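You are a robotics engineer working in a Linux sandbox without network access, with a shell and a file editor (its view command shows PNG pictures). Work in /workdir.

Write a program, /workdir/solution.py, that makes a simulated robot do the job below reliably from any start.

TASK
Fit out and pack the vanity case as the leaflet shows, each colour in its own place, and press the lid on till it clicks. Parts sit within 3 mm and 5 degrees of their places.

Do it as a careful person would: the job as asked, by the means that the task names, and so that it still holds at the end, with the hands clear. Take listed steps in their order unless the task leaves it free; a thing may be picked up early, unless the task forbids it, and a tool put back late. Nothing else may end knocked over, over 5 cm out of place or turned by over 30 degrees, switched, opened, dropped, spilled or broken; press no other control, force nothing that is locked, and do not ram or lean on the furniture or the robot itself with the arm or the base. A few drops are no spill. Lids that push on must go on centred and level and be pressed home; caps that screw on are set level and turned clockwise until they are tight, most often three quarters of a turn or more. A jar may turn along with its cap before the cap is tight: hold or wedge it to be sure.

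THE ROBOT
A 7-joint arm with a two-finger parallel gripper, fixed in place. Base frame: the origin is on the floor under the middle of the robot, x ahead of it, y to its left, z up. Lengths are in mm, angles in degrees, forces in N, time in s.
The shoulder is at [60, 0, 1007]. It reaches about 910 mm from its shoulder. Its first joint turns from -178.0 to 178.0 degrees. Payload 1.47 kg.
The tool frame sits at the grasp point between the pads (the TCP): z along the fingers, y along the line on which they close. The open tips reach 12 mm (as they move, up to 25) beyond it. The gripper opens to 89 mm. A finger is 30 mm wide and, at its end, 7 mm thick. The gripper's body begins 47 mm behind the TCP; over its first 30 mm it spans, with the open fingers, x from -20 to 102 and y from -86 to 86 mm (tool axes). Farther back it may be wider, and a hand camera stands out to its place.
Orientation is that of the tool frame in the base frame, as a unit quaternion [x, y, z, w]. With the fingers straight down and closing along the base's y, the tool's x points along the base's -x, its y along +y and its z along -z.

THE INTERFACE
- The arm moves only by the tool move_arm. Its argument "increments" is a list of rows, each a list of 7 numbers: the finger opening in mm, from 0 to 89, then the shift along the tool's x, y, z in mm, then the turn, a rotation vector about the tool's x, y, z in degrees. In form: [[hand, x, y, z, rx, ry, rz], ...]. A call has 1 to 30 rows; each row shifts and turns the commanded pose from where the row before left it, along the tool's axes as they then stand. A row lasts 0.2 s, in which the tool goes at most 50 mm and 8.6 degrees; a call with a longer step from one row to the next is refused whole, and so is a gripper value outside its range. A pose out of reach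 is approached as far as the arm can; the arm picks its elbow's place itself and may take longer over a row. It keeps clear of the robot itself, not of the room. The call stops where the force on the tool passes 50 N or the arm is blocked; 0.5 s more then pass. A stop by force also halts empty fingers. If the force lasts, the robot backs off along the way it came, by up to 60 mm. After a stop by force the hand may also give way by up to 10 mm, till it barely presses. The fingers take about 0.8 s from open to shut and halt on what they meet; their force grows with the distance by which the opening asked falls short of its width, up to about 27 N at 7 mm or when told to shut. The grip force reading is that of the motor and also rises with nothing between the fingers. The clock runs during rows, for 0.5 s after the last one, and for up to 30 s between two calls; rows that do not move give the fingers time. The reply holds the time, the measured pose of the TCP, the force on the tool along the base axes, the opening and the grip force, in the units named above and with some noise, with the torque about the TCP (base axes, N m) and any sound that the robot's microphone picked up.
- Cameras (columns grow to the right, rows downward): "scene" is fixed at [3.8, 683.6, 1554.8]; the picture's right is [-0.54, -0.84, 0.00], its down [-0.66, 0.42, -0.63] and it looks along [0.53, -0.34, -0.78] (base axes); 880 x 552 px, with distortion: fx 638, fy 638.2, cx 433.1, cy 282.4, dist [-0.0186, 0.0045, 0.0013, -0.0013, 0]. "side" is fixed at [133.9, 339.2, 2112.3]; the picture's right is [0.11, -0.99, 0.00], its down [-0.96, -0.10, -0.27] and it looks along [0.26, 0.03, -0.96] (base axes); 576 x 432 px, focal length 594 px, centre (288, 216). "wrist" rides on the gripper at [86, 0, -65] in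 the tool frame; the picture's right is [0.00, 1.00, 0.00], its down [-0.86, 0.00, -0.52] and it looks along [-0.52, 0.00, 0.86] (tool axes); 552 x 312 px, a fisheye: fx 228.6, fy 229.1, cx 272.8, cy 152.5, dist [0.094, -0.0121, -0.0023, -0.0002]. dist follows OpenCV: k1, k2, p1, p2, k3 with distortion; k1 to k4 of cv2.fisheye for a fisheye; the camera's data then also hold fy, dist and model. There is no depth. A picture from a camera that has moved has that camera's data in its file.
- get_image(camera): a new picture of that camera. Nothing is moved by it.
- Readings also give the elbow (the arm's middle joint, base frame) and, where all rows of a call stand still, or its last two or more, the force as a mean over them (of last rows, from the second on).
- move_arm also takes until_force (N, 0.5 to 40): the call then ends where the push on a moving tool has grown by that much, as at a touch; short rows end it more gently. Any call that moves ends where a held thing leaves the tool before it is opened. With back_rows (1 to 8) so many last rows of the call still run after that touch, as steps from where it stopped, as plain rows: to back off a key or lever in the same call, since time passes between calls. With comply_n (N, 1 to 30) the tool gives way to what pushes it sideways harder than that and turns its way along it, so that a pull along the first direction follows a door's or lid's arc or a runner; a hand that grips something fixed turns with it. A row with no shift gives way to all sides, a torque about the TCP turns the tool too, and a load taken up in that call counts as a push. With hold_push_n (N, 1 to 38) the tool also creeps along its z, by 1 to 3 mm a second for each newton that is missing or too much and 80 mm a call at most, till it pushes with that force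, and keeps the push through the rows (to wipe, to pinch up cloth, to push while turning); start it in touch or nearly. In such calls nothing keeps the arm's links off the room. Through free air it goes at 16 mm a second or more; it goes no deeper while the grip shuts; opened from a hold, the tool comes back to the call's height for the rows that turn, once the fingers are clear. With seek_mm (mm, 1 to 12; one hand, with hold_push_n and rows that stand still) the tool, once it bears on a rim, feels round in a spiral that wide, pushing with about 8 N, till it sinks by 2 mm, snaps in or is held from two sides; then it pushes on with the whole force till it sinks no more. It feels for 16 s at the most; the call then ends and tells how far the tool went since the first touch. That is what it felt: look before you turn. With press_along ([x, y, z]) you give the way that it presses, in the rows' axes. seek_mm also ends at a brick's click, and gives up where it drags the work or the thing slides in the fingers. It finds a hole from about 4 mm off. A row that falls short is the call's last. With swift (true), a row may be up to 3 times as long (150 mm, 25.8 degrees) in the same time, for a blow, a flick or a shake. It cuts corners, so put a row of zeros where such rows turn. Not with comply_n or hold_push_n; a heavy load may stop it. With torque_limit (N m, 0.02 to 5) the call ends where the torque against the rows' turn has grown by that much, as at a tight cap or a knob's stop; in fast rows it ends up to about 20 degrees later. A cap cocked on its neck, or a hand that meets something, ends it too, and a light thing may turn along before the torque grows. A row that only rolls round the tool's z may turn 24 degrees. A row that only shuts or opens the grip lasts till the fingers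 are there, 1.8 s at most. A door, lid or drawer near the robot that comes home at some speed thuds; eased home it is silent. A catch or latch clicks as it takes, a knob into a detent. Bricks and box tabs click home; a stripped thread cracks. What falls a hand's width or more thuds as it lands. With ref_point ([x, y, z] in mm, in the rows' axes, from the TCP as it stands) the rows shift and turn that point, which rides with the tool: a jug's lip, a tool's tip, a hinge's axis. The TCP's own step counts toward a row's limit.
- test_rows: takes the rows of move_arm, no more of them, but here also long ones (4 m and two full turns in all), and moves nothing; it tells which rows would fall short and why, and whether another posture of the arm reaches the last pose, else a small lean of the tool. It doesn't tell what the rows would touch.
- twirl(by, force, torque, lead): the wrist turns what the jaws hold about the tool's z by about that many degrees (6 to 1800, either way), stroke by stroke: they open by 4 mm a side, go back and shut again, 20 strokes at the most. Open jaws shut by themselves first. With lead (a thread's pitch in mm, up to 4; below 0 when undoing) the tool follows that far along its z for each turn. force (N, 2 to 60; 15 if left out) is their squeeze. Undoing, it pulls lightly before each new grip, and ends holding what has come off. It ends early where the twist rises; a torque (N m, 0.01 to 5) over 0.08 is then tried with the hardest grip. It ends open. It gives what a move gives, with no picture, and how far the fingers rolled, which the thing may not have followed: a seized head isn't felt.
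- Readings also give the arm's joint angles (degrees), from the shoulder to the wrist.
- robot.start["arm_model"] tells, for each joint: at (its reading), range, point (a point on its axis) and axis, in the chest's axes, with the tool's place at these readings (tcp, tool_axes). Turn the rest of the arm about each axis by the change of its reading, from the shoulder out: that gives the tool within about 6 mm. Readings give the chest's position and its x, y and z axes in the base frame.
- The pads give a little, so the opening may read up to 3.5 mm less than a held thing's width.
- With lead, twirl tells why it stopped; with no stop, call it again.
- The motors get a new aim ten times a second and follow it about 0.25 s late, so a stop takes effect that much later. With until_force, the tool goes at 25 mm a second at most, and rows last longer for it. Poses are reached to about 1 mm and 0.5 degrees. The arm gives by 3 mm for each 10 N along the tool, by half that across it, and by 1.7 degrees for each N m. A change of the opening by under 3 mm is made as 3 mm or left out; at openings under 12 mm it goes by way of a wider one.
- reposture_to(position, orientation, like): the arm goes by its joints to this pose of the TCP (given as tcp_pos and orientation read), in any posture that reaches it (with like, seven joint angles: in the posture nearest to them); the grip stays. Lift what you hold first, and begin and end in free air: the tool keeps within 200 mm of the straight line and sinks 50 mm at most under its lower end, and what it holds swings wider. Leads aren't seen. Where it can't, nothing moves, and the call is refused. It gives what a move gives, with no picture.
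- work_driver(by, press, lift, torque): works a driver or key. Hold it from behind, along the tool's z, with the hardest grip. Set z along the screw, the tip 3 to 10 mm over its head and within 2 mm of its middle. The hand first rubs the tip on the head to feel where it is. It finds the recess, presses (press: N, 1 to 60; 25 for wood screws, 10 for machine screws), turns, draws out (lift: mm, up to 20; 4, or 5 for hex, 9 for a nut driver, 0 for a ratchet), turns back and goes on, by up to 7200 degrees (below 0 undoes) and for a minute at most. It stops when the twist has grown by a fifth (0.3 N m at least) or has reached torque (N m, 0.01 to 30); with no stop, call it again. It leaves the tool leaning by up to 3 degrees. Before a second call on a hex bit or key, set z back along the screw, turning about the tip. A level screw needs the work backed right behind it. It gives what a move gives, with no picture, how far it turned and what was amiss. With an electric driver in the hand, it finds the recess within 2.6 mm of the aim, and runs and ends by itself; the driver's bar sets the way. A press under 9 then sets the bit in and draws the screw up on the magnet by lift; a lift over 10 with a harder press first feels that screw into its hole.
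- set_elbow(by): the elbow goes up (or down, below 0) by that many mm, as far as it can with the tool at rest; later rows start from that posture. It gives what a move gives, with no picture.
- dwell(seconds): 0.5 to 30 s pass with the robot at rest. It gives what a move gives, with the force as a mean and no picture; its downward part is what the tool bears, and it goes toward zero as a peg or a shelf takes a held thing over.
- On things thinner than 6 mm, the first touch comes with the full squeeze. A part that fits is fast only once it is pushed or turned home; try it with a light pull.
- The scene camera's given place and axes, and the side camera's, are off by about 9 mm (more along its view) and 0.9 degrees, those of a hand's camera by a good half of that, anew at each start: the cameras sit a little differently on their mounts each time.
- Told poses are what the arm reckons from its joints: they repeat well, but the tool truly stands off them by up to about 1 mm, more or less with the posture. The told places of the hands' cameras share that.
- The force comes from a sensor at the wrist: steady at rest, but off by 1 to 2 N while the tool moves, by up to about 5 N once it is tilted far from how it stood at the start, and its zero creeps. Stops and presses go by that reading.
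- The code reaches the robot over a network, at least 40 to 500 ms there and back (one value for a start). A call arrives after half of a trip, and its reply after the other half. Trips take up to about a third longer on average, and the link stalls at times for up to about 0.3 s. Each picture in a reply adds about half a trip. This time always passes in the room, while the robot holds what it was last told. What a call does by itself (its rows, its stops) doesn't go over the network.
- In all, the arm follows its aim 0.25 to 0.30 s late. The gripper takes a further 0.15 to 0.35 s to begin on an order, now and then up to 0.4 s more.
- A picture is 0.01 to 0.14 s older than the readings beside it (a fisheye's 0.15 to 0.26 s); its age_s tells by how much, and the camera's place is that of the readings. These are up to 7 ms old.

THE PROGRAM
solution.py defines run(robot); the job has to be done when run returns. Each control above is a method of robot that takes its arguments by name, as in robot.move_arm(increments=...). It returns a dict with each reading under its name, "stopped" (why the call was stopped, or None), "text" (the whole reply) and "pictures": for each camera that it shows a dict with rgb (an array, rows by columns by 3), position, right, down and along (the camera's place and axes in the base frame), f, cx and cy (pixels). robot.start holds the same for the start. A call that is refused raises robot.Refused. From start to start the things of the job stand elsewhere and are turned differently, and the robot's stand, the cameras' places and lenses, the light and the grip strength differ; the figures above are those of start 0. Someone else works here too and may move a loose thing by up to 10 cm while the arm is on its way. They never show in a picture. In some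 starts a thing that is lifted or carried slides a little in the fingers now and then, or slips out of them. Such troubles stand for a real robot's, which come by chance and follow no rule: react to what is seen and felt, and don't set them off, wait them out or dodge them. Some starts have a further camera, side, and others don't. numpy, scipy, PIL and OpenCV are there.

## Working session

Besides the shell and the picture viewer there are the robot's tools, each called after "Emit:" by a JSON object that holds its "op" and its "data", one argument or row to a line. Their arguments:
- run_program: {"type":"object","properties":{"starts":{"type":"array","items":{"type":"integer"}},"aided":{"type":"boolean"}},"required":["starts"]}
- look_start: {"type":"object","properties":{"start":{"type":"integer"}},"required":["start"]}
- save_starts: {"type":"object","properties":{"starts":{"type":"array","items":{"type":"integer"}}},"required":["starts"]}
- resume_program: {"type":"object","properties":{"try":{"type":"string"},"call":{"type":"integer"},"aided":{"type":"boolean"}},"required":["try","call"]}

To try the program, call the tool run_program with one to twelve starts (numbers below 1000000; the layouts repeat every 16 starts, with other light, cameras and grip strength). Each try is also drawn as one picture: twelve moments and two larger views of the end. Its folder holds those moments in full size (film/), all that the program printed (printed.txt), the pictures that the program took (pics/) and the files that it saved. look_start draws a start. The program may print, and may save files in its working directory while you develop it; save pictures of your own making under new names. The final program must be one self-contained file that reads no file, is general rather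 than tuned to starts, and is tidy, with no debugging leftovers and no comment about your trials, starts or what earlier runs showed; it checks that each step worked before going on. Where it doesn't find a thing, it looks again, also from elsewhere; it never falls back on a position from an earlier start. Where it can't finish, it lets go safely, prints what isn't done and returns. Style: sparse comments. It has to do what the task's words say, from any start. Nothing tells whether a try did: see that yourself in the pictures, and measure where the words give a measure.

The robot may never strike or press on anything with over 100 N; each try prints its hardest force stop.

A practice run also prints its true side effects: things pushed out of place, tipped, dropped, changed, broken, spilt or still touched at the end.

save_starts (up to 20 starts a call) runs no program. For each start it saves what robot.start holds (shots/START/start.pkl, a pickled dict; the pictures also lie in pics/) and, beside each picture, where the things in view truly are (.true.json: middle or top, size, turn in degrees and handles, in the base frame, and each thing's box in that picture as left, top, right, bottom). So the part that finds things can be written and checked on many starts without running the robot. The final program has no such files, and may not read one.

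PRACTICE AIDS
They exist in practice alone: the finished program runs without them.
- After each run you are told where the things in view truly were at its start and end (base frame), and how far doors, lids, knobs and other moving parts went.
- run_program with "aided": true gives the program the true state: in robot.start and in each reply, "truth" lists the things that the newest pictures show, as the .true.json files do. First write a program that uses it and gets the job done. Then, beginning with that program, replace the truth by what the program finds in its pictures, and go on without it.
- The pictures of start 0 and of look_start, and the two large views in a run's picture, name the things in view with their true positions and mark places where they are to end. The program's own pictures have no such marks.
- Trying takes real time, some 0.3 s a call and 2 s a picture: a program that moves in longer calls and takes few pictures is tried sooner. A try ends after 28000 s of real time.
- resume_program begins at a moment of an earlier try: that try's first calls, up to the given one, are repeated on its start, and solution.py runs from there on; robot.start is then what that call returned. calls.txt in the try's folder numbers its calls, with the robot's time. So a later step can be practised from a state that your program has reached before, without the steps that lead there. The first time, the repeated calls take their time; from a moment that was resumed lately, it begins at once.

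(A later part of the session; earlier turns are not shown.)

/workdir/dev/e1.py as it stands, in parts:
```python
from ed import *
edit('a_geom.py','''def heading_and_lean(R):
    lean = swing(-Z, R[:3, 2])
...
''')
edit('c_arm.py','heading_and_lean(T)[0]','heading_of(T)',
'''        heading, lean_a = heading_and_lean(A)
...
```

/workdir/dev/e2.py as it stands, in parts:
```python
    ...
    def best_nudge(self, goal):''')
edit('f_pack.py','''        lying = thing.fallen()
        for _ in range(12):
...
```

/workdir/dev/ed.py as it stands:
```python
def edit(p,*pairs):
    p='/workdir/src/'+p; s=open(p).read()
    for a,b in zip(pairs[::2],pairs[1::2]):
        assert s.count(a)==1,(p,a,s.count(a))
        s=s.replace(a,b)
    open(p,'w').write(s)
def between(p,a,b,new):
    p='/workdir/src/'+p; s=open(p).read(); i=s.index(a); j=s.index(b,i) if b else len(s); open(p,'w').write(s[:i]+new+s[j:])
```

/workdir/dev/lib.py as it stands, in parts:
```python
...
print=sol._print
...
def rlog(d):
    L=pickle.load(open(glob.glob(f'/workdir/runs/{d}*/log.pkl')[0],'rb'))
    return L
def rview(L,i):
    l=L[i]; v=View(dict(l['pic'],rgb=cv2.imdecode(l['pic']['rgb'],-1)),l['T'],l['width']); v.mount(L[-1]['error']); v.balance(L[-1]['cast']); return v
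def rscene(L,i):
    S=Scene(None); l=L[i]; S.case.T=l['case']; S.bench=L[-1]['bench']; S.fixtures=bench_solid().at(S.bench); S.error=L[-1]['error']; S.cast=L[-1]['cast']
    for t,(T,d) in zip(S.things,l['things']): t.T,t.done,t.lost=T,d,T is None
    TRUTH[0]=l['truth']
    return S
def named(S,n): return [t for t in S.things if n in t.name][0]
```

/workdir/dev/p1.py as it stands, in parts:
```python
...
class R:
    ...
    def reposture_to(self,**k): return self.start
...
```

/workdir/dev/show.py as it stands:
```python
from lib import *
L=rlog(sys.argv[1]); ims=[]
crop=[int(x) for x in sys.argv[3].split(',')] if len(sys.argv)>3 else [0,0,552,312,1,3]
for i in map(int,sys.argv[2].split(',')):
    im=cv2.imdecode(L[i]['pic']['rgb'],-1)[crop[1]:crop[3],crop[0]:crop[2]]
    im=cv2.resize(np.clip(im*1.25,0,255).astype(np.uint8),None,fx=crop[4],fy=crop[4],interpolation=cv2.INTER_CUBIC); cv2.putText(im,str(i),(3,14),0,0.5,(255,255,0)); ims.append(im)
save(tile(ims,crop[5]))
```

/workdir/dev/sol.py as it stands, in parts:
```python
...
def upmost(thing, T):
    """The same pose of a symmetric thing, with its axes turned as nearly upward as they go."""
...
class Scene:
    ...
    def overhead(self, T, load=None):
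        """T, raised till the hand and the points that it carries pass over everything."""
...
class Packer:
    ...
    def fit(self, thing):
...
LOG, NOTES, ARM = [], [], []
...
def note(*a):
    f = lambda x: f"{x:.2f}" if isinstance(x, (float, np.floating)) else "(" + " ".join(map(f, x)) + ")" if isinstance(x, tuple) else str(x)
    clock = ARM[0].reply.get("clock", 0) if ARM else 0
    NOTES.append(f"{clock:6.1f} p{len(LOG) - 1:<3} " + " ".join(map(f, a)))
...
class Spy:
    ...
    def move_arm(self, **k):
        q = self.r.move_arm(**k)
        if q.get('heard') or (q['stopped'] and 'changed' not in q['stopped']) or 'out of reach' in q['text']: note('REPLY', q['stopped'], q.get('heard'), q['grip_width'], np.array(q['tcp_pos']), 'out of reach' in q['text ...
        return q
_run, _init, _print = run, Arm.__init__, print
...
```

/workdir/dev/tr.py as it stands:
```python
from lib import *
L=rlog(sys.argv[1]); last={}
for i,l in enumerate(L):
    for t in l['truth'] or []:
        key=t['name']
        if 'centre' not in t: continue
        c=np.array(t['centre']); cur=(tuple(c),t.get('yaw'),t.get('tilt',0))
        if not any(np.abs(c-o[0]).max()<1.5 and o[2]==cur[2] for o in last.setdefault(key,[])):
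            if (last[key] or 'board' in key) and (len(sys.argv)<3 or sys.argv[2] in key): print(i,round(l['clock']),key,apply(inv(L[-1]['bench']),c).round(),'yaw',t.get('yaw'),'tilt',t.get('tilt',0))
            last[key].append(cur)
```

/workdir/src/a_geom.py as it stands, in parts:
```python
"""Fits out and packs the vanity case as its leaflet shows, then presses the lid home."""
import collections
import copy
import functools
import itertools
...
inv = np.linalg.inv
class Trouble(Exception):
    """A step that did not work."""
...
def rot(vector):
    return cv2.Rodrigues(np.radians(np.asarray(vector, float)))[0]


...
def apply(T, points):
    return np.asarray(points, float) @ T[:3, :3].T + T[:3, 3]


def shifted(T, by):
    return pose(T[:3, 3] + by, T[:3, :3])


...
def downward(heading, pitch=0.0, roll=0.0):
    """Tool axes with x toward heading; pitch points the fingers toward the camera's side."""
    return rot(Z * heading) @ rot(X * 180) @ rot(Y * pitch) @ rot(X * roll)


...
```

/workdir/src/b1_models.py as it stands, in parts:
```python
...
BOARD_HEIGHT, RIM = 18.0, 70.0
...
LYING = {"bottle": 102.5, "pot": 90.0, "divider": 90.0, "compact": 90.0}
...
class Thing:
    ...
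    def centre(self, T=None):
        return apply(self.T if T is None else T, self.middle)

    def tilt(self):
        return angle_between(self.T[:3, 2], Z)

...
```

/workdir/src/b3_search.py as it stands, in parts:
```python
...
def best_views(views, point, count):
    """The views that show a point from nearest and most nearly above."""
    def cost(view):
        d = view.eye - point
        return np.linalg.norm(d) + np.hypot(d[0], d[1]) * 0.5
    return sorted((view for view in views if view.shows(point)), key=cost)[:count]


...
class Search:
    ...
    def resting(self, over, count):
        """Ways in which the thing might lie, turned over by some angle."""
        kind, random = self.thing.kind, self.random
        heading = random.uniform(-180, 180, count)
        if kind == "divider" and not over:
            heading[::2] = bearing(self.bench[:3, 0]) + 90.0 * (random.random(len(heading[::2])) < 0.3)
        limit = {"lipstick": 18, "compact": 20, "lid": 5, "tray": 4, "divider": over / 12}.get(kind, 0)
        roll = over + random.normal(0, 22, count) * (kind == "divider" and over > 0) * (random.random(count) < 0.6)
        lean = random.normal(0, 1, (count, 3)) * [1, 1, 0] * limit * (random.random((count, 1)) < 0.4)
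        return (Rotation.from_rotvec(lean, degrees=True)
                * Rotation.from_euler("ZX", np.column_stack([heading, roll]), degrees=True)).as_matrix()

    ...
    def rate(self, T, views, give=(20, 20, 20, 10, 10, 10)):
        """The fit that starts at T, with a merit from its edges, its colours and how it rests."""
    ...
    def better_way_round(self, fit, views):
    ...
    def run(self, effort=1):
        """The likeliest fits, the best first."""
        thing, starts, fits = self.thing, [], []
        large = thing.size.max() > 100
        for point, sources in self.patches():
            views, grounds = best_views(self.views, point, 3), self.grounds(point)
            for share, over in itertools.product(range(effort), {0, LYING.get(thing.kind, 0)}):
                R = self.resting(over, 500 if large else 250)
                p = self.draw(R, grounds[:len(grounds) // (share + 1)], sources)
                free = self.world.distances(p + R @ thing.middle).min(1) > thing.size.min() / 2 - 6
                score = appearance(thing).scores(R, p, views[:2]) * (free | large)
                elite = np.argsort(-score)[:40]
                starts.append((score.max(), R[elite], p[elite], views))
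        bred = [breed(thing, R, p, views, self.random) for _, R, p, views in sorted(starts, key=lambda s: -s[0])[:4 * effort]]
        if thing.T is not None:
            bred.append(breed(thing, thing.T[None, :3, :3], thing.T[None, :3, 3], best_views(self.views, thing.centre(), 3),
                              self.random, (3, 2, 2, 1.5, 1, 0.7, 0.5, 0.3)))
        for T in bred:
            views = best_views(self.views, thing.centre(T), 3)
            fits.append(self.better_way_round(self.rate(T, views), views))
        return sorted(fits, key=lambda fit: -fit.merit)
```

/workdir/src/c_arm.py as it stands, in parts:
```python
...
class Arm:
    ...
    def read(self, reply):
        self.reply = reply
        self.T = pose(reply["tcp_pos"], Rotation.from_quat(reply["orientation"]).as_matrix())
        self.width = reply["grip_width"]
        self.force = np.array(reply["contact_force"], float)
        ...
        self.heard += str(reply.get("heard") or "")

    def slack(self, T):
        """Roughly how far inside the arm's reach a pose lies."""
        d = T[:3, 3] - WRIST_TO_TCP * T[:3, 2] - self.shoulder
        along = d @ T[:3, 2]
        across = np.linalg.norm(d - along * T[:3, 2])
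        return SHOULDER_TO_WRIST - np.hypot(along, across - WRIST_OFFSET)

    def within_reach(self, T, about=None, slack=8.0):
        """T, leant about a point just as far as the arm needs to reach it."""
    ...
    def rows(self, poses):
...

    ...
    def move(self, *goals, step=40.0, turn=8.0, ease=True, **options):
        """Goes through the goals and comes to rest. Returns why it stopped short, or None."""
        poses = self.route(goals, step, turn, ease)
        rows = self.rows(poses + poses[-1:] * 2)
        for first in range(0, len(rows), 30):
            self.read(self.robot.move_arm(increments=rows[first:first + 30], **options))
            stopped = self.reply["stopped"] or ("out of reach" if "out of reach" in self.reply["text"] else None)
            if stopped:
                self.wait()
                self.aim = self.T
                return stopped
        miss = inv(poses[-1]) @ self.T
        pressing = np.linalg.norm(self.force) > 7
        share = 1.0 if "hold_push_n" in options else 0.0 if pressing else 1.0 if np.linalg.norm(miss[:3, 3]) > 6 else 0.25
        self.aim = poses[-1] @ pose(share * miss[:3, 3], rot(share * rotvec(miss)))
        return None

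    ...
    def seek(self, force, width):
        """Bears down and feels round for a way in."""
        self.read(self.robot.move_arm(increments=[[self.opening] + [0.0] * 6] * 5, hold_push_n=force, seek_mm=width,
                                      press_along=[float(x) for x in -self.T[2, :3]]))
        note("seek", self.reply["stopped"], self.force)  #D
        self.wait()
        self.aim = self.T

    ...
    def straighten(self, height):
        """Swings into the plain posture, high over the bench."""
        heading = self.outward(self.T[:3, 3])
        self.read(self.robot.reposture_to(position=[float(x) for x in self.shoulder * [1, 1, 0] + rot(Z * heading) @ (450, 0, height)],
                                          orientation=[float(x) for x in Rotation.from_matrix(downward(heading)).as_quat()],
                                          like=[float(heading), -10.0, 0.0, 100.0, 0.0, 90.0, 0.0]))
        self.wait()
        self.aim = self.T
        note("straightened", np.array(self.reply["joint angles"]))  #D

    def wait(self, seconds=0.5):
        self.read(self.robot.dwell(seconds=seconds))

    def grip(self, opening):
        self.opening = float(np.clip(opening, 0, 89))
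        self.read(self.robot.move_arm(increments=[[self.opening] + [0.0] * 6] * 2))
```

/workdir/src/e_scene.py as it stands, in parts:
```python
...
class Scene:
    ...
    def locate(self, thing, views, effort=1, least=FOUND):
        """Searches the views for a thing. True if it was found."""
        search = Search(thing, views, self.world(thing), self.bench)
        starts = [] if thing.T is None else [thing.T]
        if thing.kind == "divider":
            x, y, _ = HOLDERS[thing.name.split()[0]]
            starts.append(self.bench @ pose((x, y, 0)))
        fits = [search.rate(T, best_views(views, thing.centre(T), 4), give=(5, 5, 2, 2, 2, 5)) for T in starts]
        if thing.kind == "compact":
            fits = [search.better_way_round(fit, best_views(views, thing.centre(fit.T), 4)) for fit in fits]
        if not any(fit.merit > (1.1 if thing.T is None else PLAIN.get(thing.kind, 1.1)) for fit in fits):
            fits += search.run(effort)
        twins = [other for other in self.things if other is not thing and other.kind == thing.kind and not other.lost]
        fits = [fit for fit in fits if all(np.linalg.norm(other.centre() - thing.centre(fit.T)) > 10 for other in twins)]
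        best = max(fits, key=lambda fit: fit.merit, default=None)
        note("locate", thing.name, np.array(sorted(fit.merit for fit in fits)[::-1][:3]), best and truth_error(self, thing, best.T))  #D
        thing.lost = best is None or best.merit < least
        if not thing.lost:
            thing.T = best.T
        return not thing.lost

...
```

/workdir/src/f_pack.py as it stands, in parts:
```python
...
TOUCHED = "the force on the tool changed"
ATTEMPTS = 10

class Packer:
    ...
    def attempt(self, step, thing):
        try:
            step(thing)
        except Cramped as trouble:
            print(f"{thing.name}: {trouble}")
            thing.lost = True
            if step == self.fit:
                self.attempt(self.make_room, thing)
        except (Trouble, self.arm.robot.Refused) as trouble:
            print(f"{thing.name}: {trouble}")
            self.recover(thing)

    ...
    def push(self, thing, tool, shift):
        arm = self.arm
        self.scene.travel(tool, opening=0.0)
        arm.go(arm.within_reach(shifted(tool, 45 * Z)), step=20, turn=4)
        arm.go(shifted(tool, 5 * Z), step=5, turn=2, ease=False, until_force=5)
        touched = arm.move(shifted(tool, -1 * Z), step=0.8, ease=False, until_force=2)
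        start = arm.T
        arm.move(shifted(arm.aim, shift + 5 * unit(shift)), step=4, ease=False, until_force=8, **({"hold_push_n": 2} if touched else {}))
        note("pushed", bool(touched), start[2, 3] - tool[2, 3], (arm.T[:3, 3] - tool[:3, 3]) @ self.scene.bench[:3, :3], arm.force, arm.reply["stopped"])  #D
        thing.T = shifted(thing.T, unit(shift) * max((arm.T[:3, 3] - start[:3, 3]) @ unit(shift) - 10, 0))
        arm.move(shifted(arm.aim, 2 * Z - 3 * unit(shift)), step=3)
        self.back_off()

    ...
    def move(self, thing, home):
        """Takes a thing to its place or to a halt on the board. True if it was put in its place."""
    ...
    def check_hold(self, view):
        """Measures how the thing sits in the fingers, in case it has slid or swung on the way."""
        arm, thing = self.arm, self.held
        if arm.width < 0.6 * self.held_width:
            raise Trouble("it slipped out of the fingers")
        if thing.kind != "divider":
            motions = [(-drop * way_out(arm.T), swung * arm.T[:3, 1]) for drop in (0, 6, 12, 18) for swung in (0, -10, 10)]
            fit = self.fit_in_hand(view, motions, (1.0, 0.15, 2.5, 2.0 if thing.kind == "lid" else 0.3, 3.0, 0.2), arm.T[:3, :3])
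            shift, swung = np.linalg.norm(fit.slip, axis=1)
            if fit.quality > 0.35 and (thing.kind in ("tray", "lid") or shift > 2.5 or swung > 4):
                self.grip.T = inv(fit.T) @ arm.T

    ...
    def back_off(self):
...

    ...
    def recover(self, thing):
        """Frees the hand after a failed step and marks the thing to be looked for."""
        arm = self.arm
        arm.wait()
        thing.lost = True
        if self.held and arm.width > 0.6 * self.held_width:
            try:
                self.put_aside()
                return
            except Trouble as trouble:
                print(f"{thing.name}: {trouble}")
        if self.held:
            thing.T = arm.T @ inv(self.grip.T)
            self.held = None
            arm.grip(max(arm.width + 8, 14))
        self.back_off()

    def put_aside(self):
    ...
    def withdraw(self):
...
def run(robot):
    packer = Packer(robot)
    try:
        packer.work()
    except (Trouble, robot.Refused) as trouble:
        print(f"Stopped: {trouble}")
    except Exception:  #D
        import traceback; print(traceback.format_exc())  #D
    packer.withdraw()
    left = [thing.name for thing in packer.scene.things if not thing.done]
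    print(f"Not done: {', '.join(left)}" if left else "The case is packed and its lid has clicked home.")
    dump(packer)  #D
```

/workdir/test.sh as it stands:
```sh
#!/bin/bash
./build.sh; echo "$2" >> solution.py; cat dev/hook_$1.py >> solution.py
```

Emit:
{"op": "resume_program", "data": {
  "try": "021_start111",
  "call": 511,
  "aided": true
}}

```text
start 111: the program ran to its end; ended at 1457 s after 185 calls; force stops 0; side effects: none; picture: runs/026_start111/film.png
truly, at the start (base frame, mm): long divider middle [549.0, 336.0, 778.0], turned -45.0 degrees; short divider middle [465.0, 363.0, 778.0], turned -45.0 degrees; short divider middle [576.0, 253.0, 778.0], turned -45.0 degrees; red mini polish bottle middle [369.0, 531.0, 785.0], turned -45.0 degrees; purple mini polish bottle middle [450.0, 476.0, 785.0], turned -39.0 degrees; teal mini polish bottle middle [329.0, 463.0, 785.0], turned 7.0 degrees; green travel pot middle [412.0, 332.0, 782.0], turned -152.0 degrees; blue travel pot middle [366.0, 399.0, 782.0], turned 137.0 degrees; yellow travel pot middle [209.0, 581.0, 759.0], turned 47.0 degrees; lift-out tray middle [446.0, 653.0, 775.0], turned 147.0 degrees; black square lipstick middle [496.0, 250.0, 768.0], turned 88.0 degrees; orange square lipstick middle [647.0, 112.0, 768.0], turned -70.0 degrees; silver square lipstick middle [573.0, 163.0, 768.0], turned 118.0 degrees; bronzer compact middle [785.0, 36.0, 760.0], turned 12.0 degrees; vanity case lid middle [791.0, 225.0, 793.0], turned -50.0 degrees; vanity case work board middle [591.0, 379.0, 755.0], turned -45.0 degrees
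truly, at the end (base frame, mm): long divider middle [634.0, 420.0, 783.0], turned -45.0 degrees; short divider middle [609.0, 444.0, 783.0], turned 45.0 degrees; short divider middle [658.0, 395.0, 783.0], turned 45.0 degrees; red mini polish bottle middle [609.0, 495.0, 790.0], turned 39.0 degrees; purple mini polish bottle middle [657.0, 444.0, 790.0], turned 5.0 degrees; teal mini polish bottle middle [707.0, 394.0, 790.0], turned 55.0 degrees; green travel pot middle [561.0, 444.0, 787.0], turned 95.0 degrees; blue travel pot middle [610.0, 395.0, 787.0], turned -159.0 degrees; yellow travel pot middle [658.0, 344.0, 787.0], turned -45.0 degrees; lift-out tray middle [634.0, 420.0, 837.0], turned -45.0 degrees; black square lipstick middle [630.0, 487.0, 834.0], turned -45.0 degrees; orange square lipstick middle [598.0, 456.0, 834.0], turned -45.0 degrees; silver square lipstick middle [567.0, 425.0, 834.0], turned -45.0 degrees; bronzer compact middle [675.0, 380.0, 832.0], turned 75.0 degrees; vanity case lid middle [634.0, 420.0, 863.0], turned -45.0 degrees; vanity case middle [634.0, 420.0, 793.0], turned -45.0 degrees
compact: there is no way to grip it
The case is packed and its lid has clicked home.
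```

```bash
cd /workdir/dev; grep -v "feel\|case " ../runs/026_start111/notes.txt | cut -c1-170 | head -90; python3 tr.py 026_start111 compact
```

```text
1072.1 p1   locate compact [1.22 1.07 0.65] err [-0.2 -0.4 -1.3] yaw 20 tilt 180
1072.1 p1   plan inf None
1072.1 p1   plan 8.73 (0 5.69 3.04 74 65)
1072.1 p1   plan inf None
1072.1 p1   plan inf None
1072.1 p1   plan inf None
1072.1 p1   plan 8.43 (0 5.38 3.04 74 65)
1072.1 p1   plan 8.43 (0 5.38 3.04 74 65)
1072.1 p1   plan inf None
1072.1 p1   plan 9.32 (1 4.63 3.69 74 65)
1072.1 p1   plan 9.16 (1 4.63 3.53 74 65)
1072.1 p1   plan 8.69 (1 4.00 3.69 74 65)
1072.1 p1   plan inf None
1072.1 p1   plan inf None
1072.1 p1   plan 8.43 (0 5.38 3.04 74 65)
1072.1 p1   plan 8.43 (0 5.38 3.04 74 65)
1072.1 p1   plan 23.14 (2.50 5.75 14.88 74 65)
1089.5 p2   recheck compact 1.27 0.76 85 1.70 err [ 1.5 -0.4 -1.3] yaw 20 tilt 180
1097.8 p2   take compact 55.10 [ 0.78  0.14 -0.5 ] [ 0.2  0.8 -0.3] [ 64.  61.  -3.  56. -30.  74. -62.]
1097.8 p3   in hand 0.79 0.79 0.41 112 [ 1.96 -0.01  0.69] [ 0.    0.03 -0.  ] 55.10 err [ 3.4 -0.3 -1.3] yaw -135 tilt 180
1114.1 p4   in hand 0.90 0.90 0.49 134 [0.22 0.02 2.04] [ 0.07 -1.04 -0.02] 55.10 err [ 2.7  0.1 -5.6] yaw -84 tilt 90
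1139.2 p6   locate compact [0.72 0.71 0.7 ] err [-2.5 -0.9 -0.7] yaw 88 tilt 90
1150.4 p9   locate compact [0.82 0.82 0.8 ] err [192.9 111.1  70.1] yaw 96 tilt 90
1179.3 p16  locate compact [0.96 0.93 0.91] err [227.   51.6  -0.3] yaw -94 tilt 90
1179.3 p16  plan inf None
1179.3 p16  plan 9.03 (0 5.69 3.34 74 65)
1179.3 p16  plan inf None
1179.3 p16  plan inf None
1179.3 p16  plan inf None
1179.3 p16  plan 8.73 (0 5.38 3.34 74 65)
1179.3 p16  plan 8.73 (0 5.38 3.34 74 65)
1179.3 p16  plan inf None
1179.3 p16  plan 8.73 (0 5.38 3.34 74 65)
1179.3 p16  plan 8.92 (0 5.58 3.34 74 65)
1179.3 p16  plan 8.89 (0 5.55 3.34 68 65)
1179.3 p16  plan inf None
1179.3 p16  plan 8.73 (0 5.38 3.34 74 65)
1179.3 p16  plan inf None
1179.3 p16  plan inf None
1179.3 p16  plan 8.73 (0 5.38 3.34 74 65)
1179.3 p16  plan inf None
1179.3 p16  PRINT compact: there is no way to grip it
1179.3 p16  push inf None
1179.3 p16  push inf None
1200.1 p18  locate compact [1.4  1.36 1.1 ] err [-2.8 -2.2 -4.8] yaw 179 tilt 90
1200.1 p18  plan 8.57 (1 4.13 3.44 74 65)
1200.1 p18  plan 1.49 (1 0.07 0.43 74 65)
1210.3 p19  recheck compact 0.91 0.53 62 3.64 err [ 0.4 -1.5 -4.8] yaw 180 tilt 90
1218.3 p19  take compact 55.10 [-0.11  0.26  0.27] [-0.2 -0.4  0.6] [  20.   46.   27.   96.   40.   54. -123.]
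1218.3 p20  in hand 0.68 0.68 0.30 130 [-0.77 -0.01  0.02] [-0.   -0.08 -0.  ] 55.10 err [-0.5  0.1 -4.6] yaw 90 tilt 90
1230.4 p21  in hand 0.90 0.90 0.48 132 [ 1.31 -0.03 -0.21] [-0.08 -0.07  0.03] 55.10 err [ 2.9  0.4 -0.2] yaw -45 tilt 0
1256.6 p23  locate compact [1.41] err [0.9 0.3 0.5] yaw -45 tilt 0
1256.6 p23  plan 1.48 (1 0.05 0.43 74 65)
1262.6 p24  recheck compact 0.84 0.37 113 1.30 err [ 1.7 -0.8  0.5] yaw -45 tilt 0
1270.9 p24  take compact 55.60 [-0.42 -0.33 -0.23] [-0.2  0.3  0. ] [ 52.  36.   8.  98.   0.  43. -62.]
1270.9 p25  in hand 0.84 0.84 0.27 159 [-0.19  0.03 -0.14] [-0.    0.02 -0.  ] 55.60 err [ 1.5 -0.8 -1.1] yaw -60 tilt 0
1283.3 p26  in hand 1.14 1.14 0.46 162 [0.4  0.14 1.02] [-0.02  2.19  0.  ] 55.60 err [-0.5 -1.6 -1.9] yaw -60 tilt 1
1304.1 p28  inspect compact 0.46 1.13 233 [0.9  1.95 0.29] [2.07 1.08] err [-0.1  0.4  0.2] yaw -60 tilt 0
1304.1 p28  PRINT compact: in place
1313.2 p31  audit silver lipstick 1.32 4.28 [4.35 0.75 0.04]
1320.0 p33  inspect silver lipstick 0.56 1.05 254 [4.49 0.47 0.03] [4.52 1.23] err [ 1.6 -0.8 -0.4] yaw -1 tilt 0
1320.0 p33  audit orange lipstick 1.10 1.94 [0.24 0.94 0.02]
1320.0 p33  audit black lipstick 1.24 1.85 [ 1.44 -0.07 -0.01]
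1320.0 p33  audit compact 1.30 2.74 [0.78 0.99 0.72]
1327.2 p35  inspect compact 0.46 1.14 231 [0.97 1.87 0.35] [2.04 1.27] err [-0.2  0.1  0.3] yaw -60 tilt 0
1327.2 p35  nudge 4.86
1338.3 p35  take silver lipstick 74.00 [-0.06  0.14  0.34] [ 0.5  0.6 -0.3] [ 47.  45. -11.  71.   9.  64.  -8.]
1338.3 p36  in hand 1.07 1.07 0.36 241 [0.39 0.16 0.04] [ 0.01 -0.05 -0.01] 74.00 err [0.2 0.2 0.1] yaw 0 tilt 0
1355.5 p38  inspect silver lipstick 0.56 1.05 258 [1.11 0.37 0.06] [1.17 0.79] err [ 1.  -0.8 -0.4] yaw -0 tilt 0
1355.5 p38  PRINT silver lipstick: in place
1355.5 p38  PRINT compact: in place
1362.0 p40  locate lid [1.37] err [ 0.5  0.1 -1.2] yaw 180 tilt 0
1362.0 p40  plan 0.93 (0.00 0.47 0.46 30 21)
1367.8 p41  recheck lid 1.35 0.74 473 0.41 err [ 0.5 -0.  -1. ] yaw 180 tilt 0
1375.1 p41  take lid 11.90 [ 0.3  -0.15 -0.17] [ 0.   0.4 -0.4] [ 35.  62. -33.  54.  26.  54.  61.]
1375.1 p42  in hand 1.18 1.18 0.67 405 [-0.1   0.12  0.04] [ 0.14 -0.14 -0.03] 11.90 err [ 0.5 -0.  -0.9] yaw -0 tilt 0
1386.3 p43  in hand 1.10 1.10 0.56 412 [-3.73  0.03  2.22] [-0.43  4.95 -0.14] 11.90 err [-0.9  0.2 -1.9] yaw 1 tilt 5
1404.6 p43  bear [-4.1 -0.2  3.3] [0.02 0.02 0.03] 
1405.9 p43  bear [-1.9  1.4  3.8] [-0.01  0.05  0.03] 
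1407.3 p43  bear [-1.8  0.5  5.7] [-0.21 -0.08  0.02] 
1408.9 p43  bear [-2.7  0.   8. ] [-0.22 -0.04  0.02] 
1410.2 p43  bear [-2.2  0.7  8.9] [-0.04  0.01  0.01] 
1411.6 p43  bear [-2.6  0.  10. ] [0.01 0.05 0.03] 
1413.0 p43  bear [-1.3  0.7 10.9] [-0.07  0.03  0.02] 
1414.6 p43  bear [-1.7  0.5 12.7] [-0.1   0.07  0.02] 
1416.2 p43  bear [-3.1 -0.4 15.3] [-0.06  0.07  0.03] 
1417.6 p43  bear [-1.7  0.4 15. ] [-0.2  -0.11  0.02] 
1418.9 p43  bear [-2.  -0.1 16. ] [-0.17 -0.07  0.02] 
1420.5 p43  bear [-4.1 -1.2 18.4] [0.01 0.11 0.01] 
1421.9 p43  bear [-1.4  0.4 18.2] [-0.07 -0.2   0.  ] 
4 1114 bronzer compact [-253. -120.  158.] yaw -134.0 tilt 90
5 1136 bronzer compact [-253. -119.   28.] yaw -134.0 tilt 90
21 1230 bronzer compact [-264. -121.  134.] yaw 180.0 tilt 0
22 1254 bronzer compact [-265. -120.    8.] yaw 180.0 tilt 0
26 1283 bronzer compact [ 58.   1. 135.] yaw 74.0 tilt 1
27 1301 bronzer compact [58.  0. 74.] yaw 75.0 tilt 0
```

```bash
cd /workdir/dev; python3 show.py 026_start111 4,5,6,17,18,19 120,30,440,290,1.6,3
```

```text
Traceback (most recent call last):
  File "/workdir/dev/show.py", line 3, in <module>
    crop=[int(x) for x in sys.argv[3].split(',')] if len(sys.argv)>3 else [0,0,552,312,1,3]
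          ~~~^^^
ValueError: invalid literal for int() with base 10: '1.6'
```

View /workdir/v/a.png

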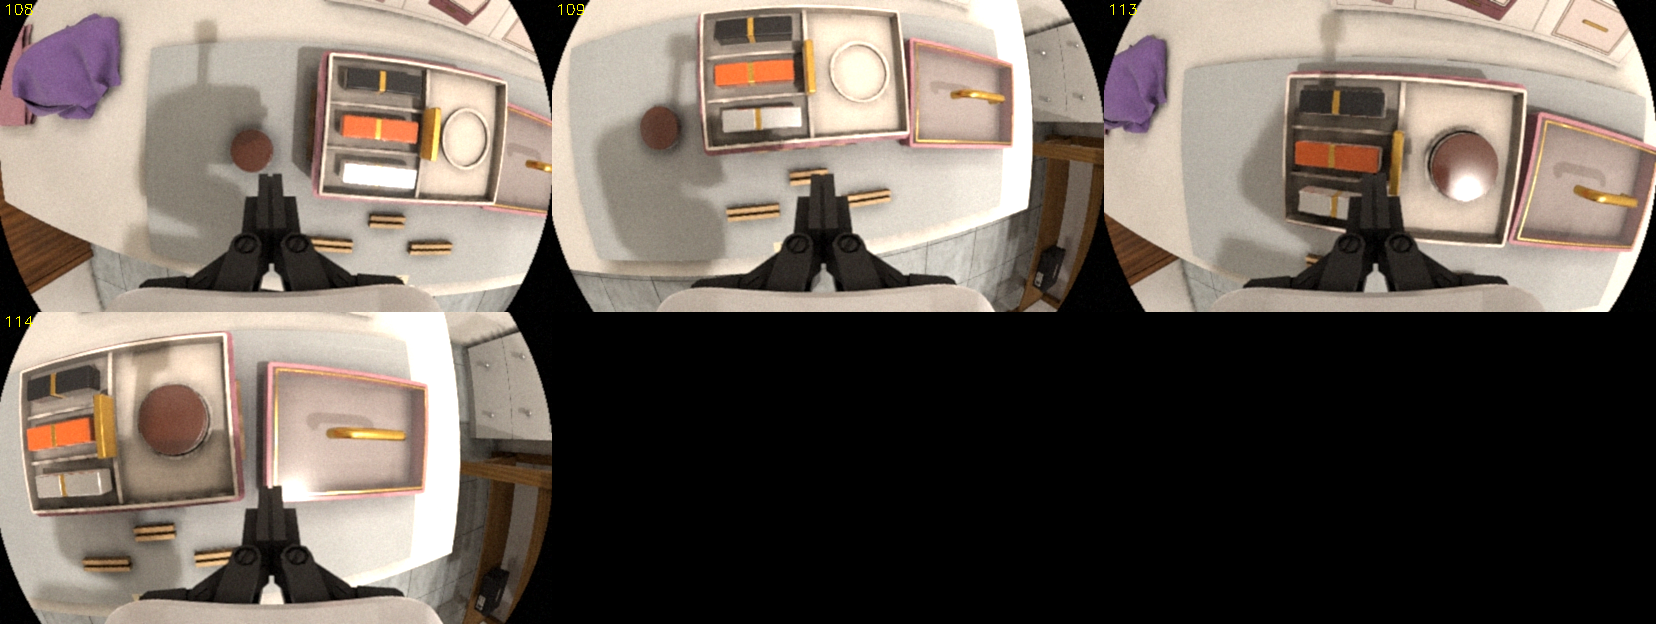

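```bash
cd /workdir/dev; python3 show.py 026_start111 4,5,6,17,18,19 160,60,400,230,2,3
```

```text
(no output)
```

View /workdir/v/a.png

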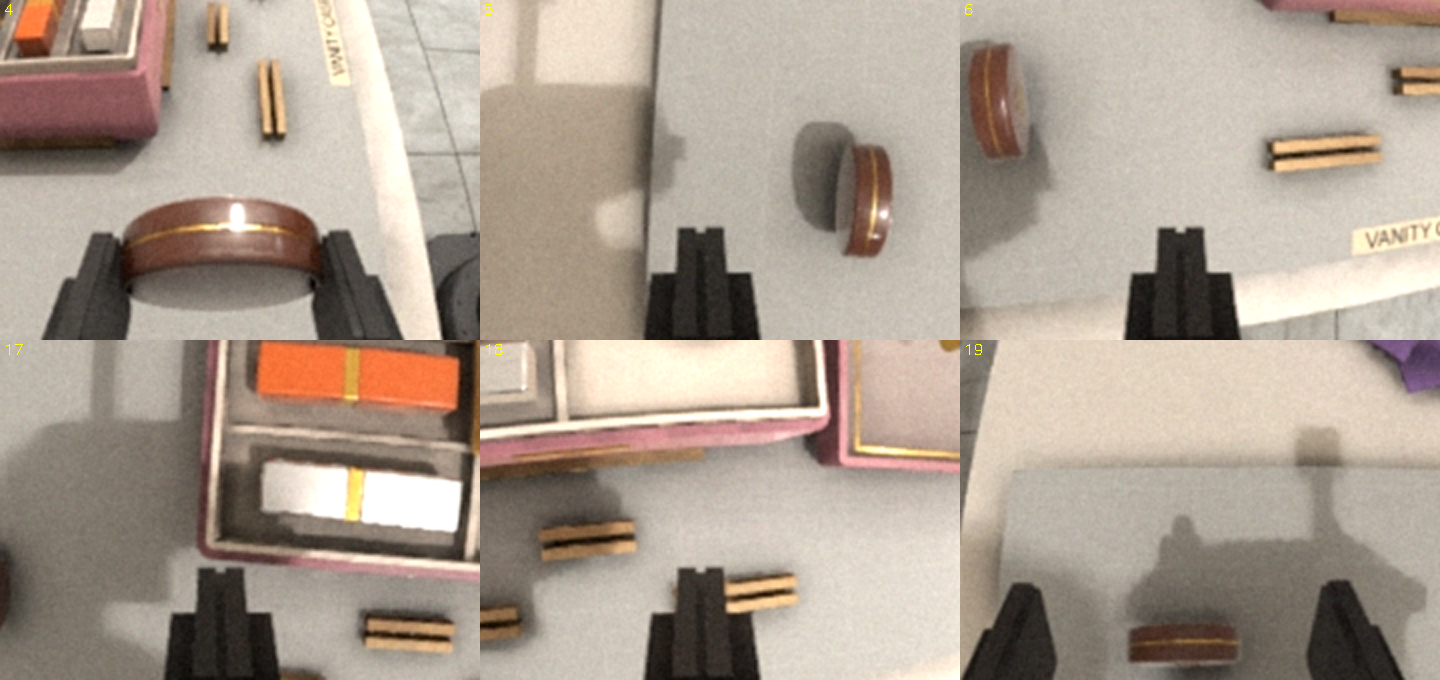

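```bash
cd /workdir/dev; export OMP_NUM_THREADS=1; python3 - <<'EOF'
from ed import *
edit('b3_search.py','''        """Ways in which the thing might lie, turned over by some angle."""
        kind, random = self.thing.kind, self.random
''','''        """Ways in which the thing might lie, turned over by some angle or, if that is None, anyhow."""
        kind, random = self.thing.kind, self.random
        if over is None:
            return Rotation.from_quat(random.normal(size=(count, 4))).as_matrix()
''','''        large = thing.size.max() > 100
''','''        large = thing.size.max() > 100
        ways = [0] + [LYING.get(thing.kind)] * (thing.kind in ("bottle", "pot", "divider")) + [None] * (effort > 1 and not large)
''','''{0, LYING.get(thing.kind, 0)}):
                R = self.resting(over, 500 if large else 250)''','''ways):
                R = self.resting(over, 500 if large or over is None else 250)''',
'''            fits.append(self.better_way_round(self.rate(T, views), views))
''','''            fits.append(self.better_way_round(self.rate(T, views), views))
            if thing.kind in ("lipstick", "compact") and abs(upmost(thing, fits[-1].T)[2, 2]) < 0.75:
                fits[-1].merit -= 0.25
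''')
edit('e_scene.py','''        if thing.kind == "compact":
            fits = [search.better_way_round(fit, best_views(views, thing.centre(fit.T), 4)) for fit in fits]
''','''        if thing.kind == "compact" and fits:
            if abs(thing.T[2, 2]) < 0.1:
                fits[0].merit += 0.45  # Stood on its rim, it shows only glare for its faces.
            else:
                fits = [search.better_way_round(fits[0], best_views(views, thing.centre(), 4))]
''')
EOF
cat > t32.py <<'EOF'
from lib import *
L=rlog('026_start111')
for i,V,eff,keepT in ((6,(5,6),2,1),(9,range(5,10),2,0),(16,range(5,17),3,0),(1,(0,1),2,1),(1,(0,1),2,0)):
    S=rscene(L,i); th=named(S,'compact'); NOTES.clear(); t0=time.time()
    if not keepT: th.T=None
    print(S.locate(th,[rview(L,k) for k in V],eff),NOTES,th.T is not None and th.tilt(),time.time()-t0)
EOF
python3 t32.py
```

```text
True ['   0.0 p-1  locate compact [1.15] err [ 1.  -1.  -2.4] yaw 91 tilt 90'] 89.14433751639602 0.17530369758605957
False ['   0.0 p-1  locate compact [0.56 0.41 0.36] err [-0.4 -0.6 -1.2] yaw 166 tilt 90'] False 3.5570647716522217
False ['   0.0 p-1  locate compact [0.66 0.47 0.4 ] err [241.9  50.3  -3.4] yaw 90 tilt 90'] False 6.09756326675415
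True ['   0.0 p-1  locate compact [1.2  1.2  1.18] err [-0.2 -0.4 -1.2] yaw -110 tilt 180'] 179.22137607188313 2.87353777885437
True ['   0.0 p-1  locate compact [1.2  1.2  1.18] err [-0.2 -0.4 -1.2] yaw -110 tilt 180'] 179.22137607188313 2.7341694831848145
```

```bash
cd /workdir/dev; export OMP_NUM_THREADS=1; grep -l Traceback ../runs/*/notes.txt; grep -h "contorted\|straightened" ../runs/0[12]*/notes.txt | head; python3 - <<'EOF'
from ed import *
edit('c_arm.py','''    def slack(self, T):''','''    def order(self, control, **arguments):
        try:
            self.read(control(**arguments))
        except self.robot.Refused as refusal:
            raise Trouble(f"the robot refused: {refusal}") from None

    def slack(self, T):''',
'self.read(self.robot.move_arm(increments=rows[first:first + 30], **options))','self.order(self.robot.move_arm, increments=rows[first:first + 30], **options)',
'''        self.read(self.robot.move_arm(increments=[[self.opening] + [0.0] * 6] * 5, hold_push_n=force, seek_mm=width,
                                      press_along=[float(x) for x in -self.T[2, :3]]))
''','''        self.order(self.robot.move_arm, increments=[[self.opening] + [0.0] * 6] * 5, hold_push_n=force, seek_mm=width,
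                   press_along=(-self.T[2, :3]).tolist())
''',
'''        self.read(self.robot.reposture_to(position=[float(x) for x in self.shoulder * [1, 1, 0] + rot(Z * heading) @ (450, 0, height)],
                                          orientation=[float(x) for x in Rotation.from_matrix(downward(heading)).as_quat()],
                                          like=[float(heading), -10.0, 0.0, 100.0, 0.0, 90.0, 0.0]))
''','''        with contextlib.suppress(Trouble):
            self.order(self.robot.reposture_to, position=(self.shoulder * [1, 1, 0] + rot(Z * heading) @ (450, 0, height)).tolist(),
                       orientation=Rotation.from_matrix(downward(heading)).as_quat().tolist(),
                       like=[float(heading), -10.0, 0.0, 100.0, 0.0, 90.0, 0.0])
''',
'self.read(self.robot.dwell(seconds=seconds))','self.order(self.robot.dwell, seconds=seconds)',
'self.read(self.robot.move_arm(increments=[[self.opening] + [0.0] * 6] * 2))','self.order(self.robot.move_arm, increments=[[self.opening] + [0.0] * 6] * 2)')
edit('a_geom.py','import collections\n','import collections\nimport contextlib\n')
edit('f_pack.py','ATTEMPTS = 10','ATTEMPTS = 16','except (Trouble, self.arm.robot.Refused) as trouble:','except Trouble as trouble:',
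'''        if self.held and arm.width > 0.6 * self.held_width:
            try:
                self.put_aside()
                return
            except Trouble as trouble:
                print(f"{thing.name}: {trouble}")
        if self.held:
            thing.T = arm.T @ inv(self.grip.T)
            self.held = None
            arm.grip(max(arm.width + 8, 14))
        self.back_off()
''','''        if self.holding():
            try:
                self.put_aside()
                return
            except Trouble as trouble:
                print(f"{thing.name}: {trouble}")
        self.let_go()
        self.back_off()

    def holding(self):
        return self.held is not None and self.arm.width > 0.6 * self.held_width

    def let_go(self):
        """Opens the fingers, once what they hold has been lowered onto whatever is under it."""
        arm = self.arm
        if self.holding():
            lowest = apply(arm.T @ inv(self.grip.T), self.held.corners)[:, 2].min()
            table = self.scene.bench[2, 3] - BOARD_HEIGHT
            arm.move(arm.within_reach(shifted(arm.aim, (table - lowest) * Z)), step=3, turn=2, ease=False, until_force=3)
        if self.held:
            self.held.T, self.held = arm.T @ inv(self.grip.T), None
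            arm.grip(max(arm.width + 8, 14))
''','''        if arm.width < 0.6 * self.held_width:
            raise Trouble("it slipped''','''        if not self.holding():
            raise Trouble("it slipped''',
'''        arm = self.arm
        above = self.scene.overhead(arm.T)
''','''        arm = self.arm
        self.let_go()
        above = self.scene.overhead(arm.T)
''',
'''    except (Trouble, robot.Refused) as trouble:
        print(f"Stopped: {trouble}")''','''    except Trouble as trouble:
        print(f"Stopped: {trouble}")''',
'''    packer.withdraw()
''','''    with contextlib.suppress(Trouble):
        packer.withdraw()
''')
EOF
cat >> hook_drop.py <<'EOF'
_attempt, _COUNT = Packer.attempt, collections.Counter()
def _attempt_on(self, step, thing):
    _attempt(self, step, thing)
    _COUNT[thing] += step == self.fit
    if _COUNT[thing] >= 11 and not thing.done:
        print("TESTFAIL", thing.name) if False else _print("TESTFAIL", thing.name); note("TESTFAIL", thing.name); thing.done = True
Packer.attempt = _attempt_on
EOF
cd ..; ./test.sh drop 'DROP, SHARE, TIP, STOP, SKIP = ("bottle","pot","lipstick","compact","tray","lid"), (0, 0.9), (0, 14), "none", ()'
```

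```text
 597.6 p65  contorted [-60.9 -27.  124.1 111.1  20.2  25.5  10.9]
 609.7 p65  straightened [ 65.6  -5.4  -0.4 101.1   0.2  84.2   0. ]
 349.5 p33  contorted [-93.7 -19.9 129.2 131.5  -3.6  30.2  68. ]
 356.6 p33  straightened [ 28.3  -5.1   2.2 100.8   0.2  84.5   0.1]
 168.8 p17  contorted [-90.   14.6 114.8 148.9 -53.3  16.6  28.5]
 176.8 p17  straightened [ 29.2  -5.3   0.5 101.   -0.1  84.3   0.1]
 309.7 p29  contorted [-71.6 -23.1 100.6 114.6  21.5  67.4  55.3]
 316.1 p29  straightened [ 32.8  -5.4   2.7 101.1   0.2  84.1  -0.2]
  50.7 p10  contorted [-50.7 -10.9 113.9 127.3  -2.1  19.1  23. ]
  74.2 p10  straightened [ 59.5  -5.1   3.  100.7   0.2  84.6  -0.4]
2129 solution.py
```

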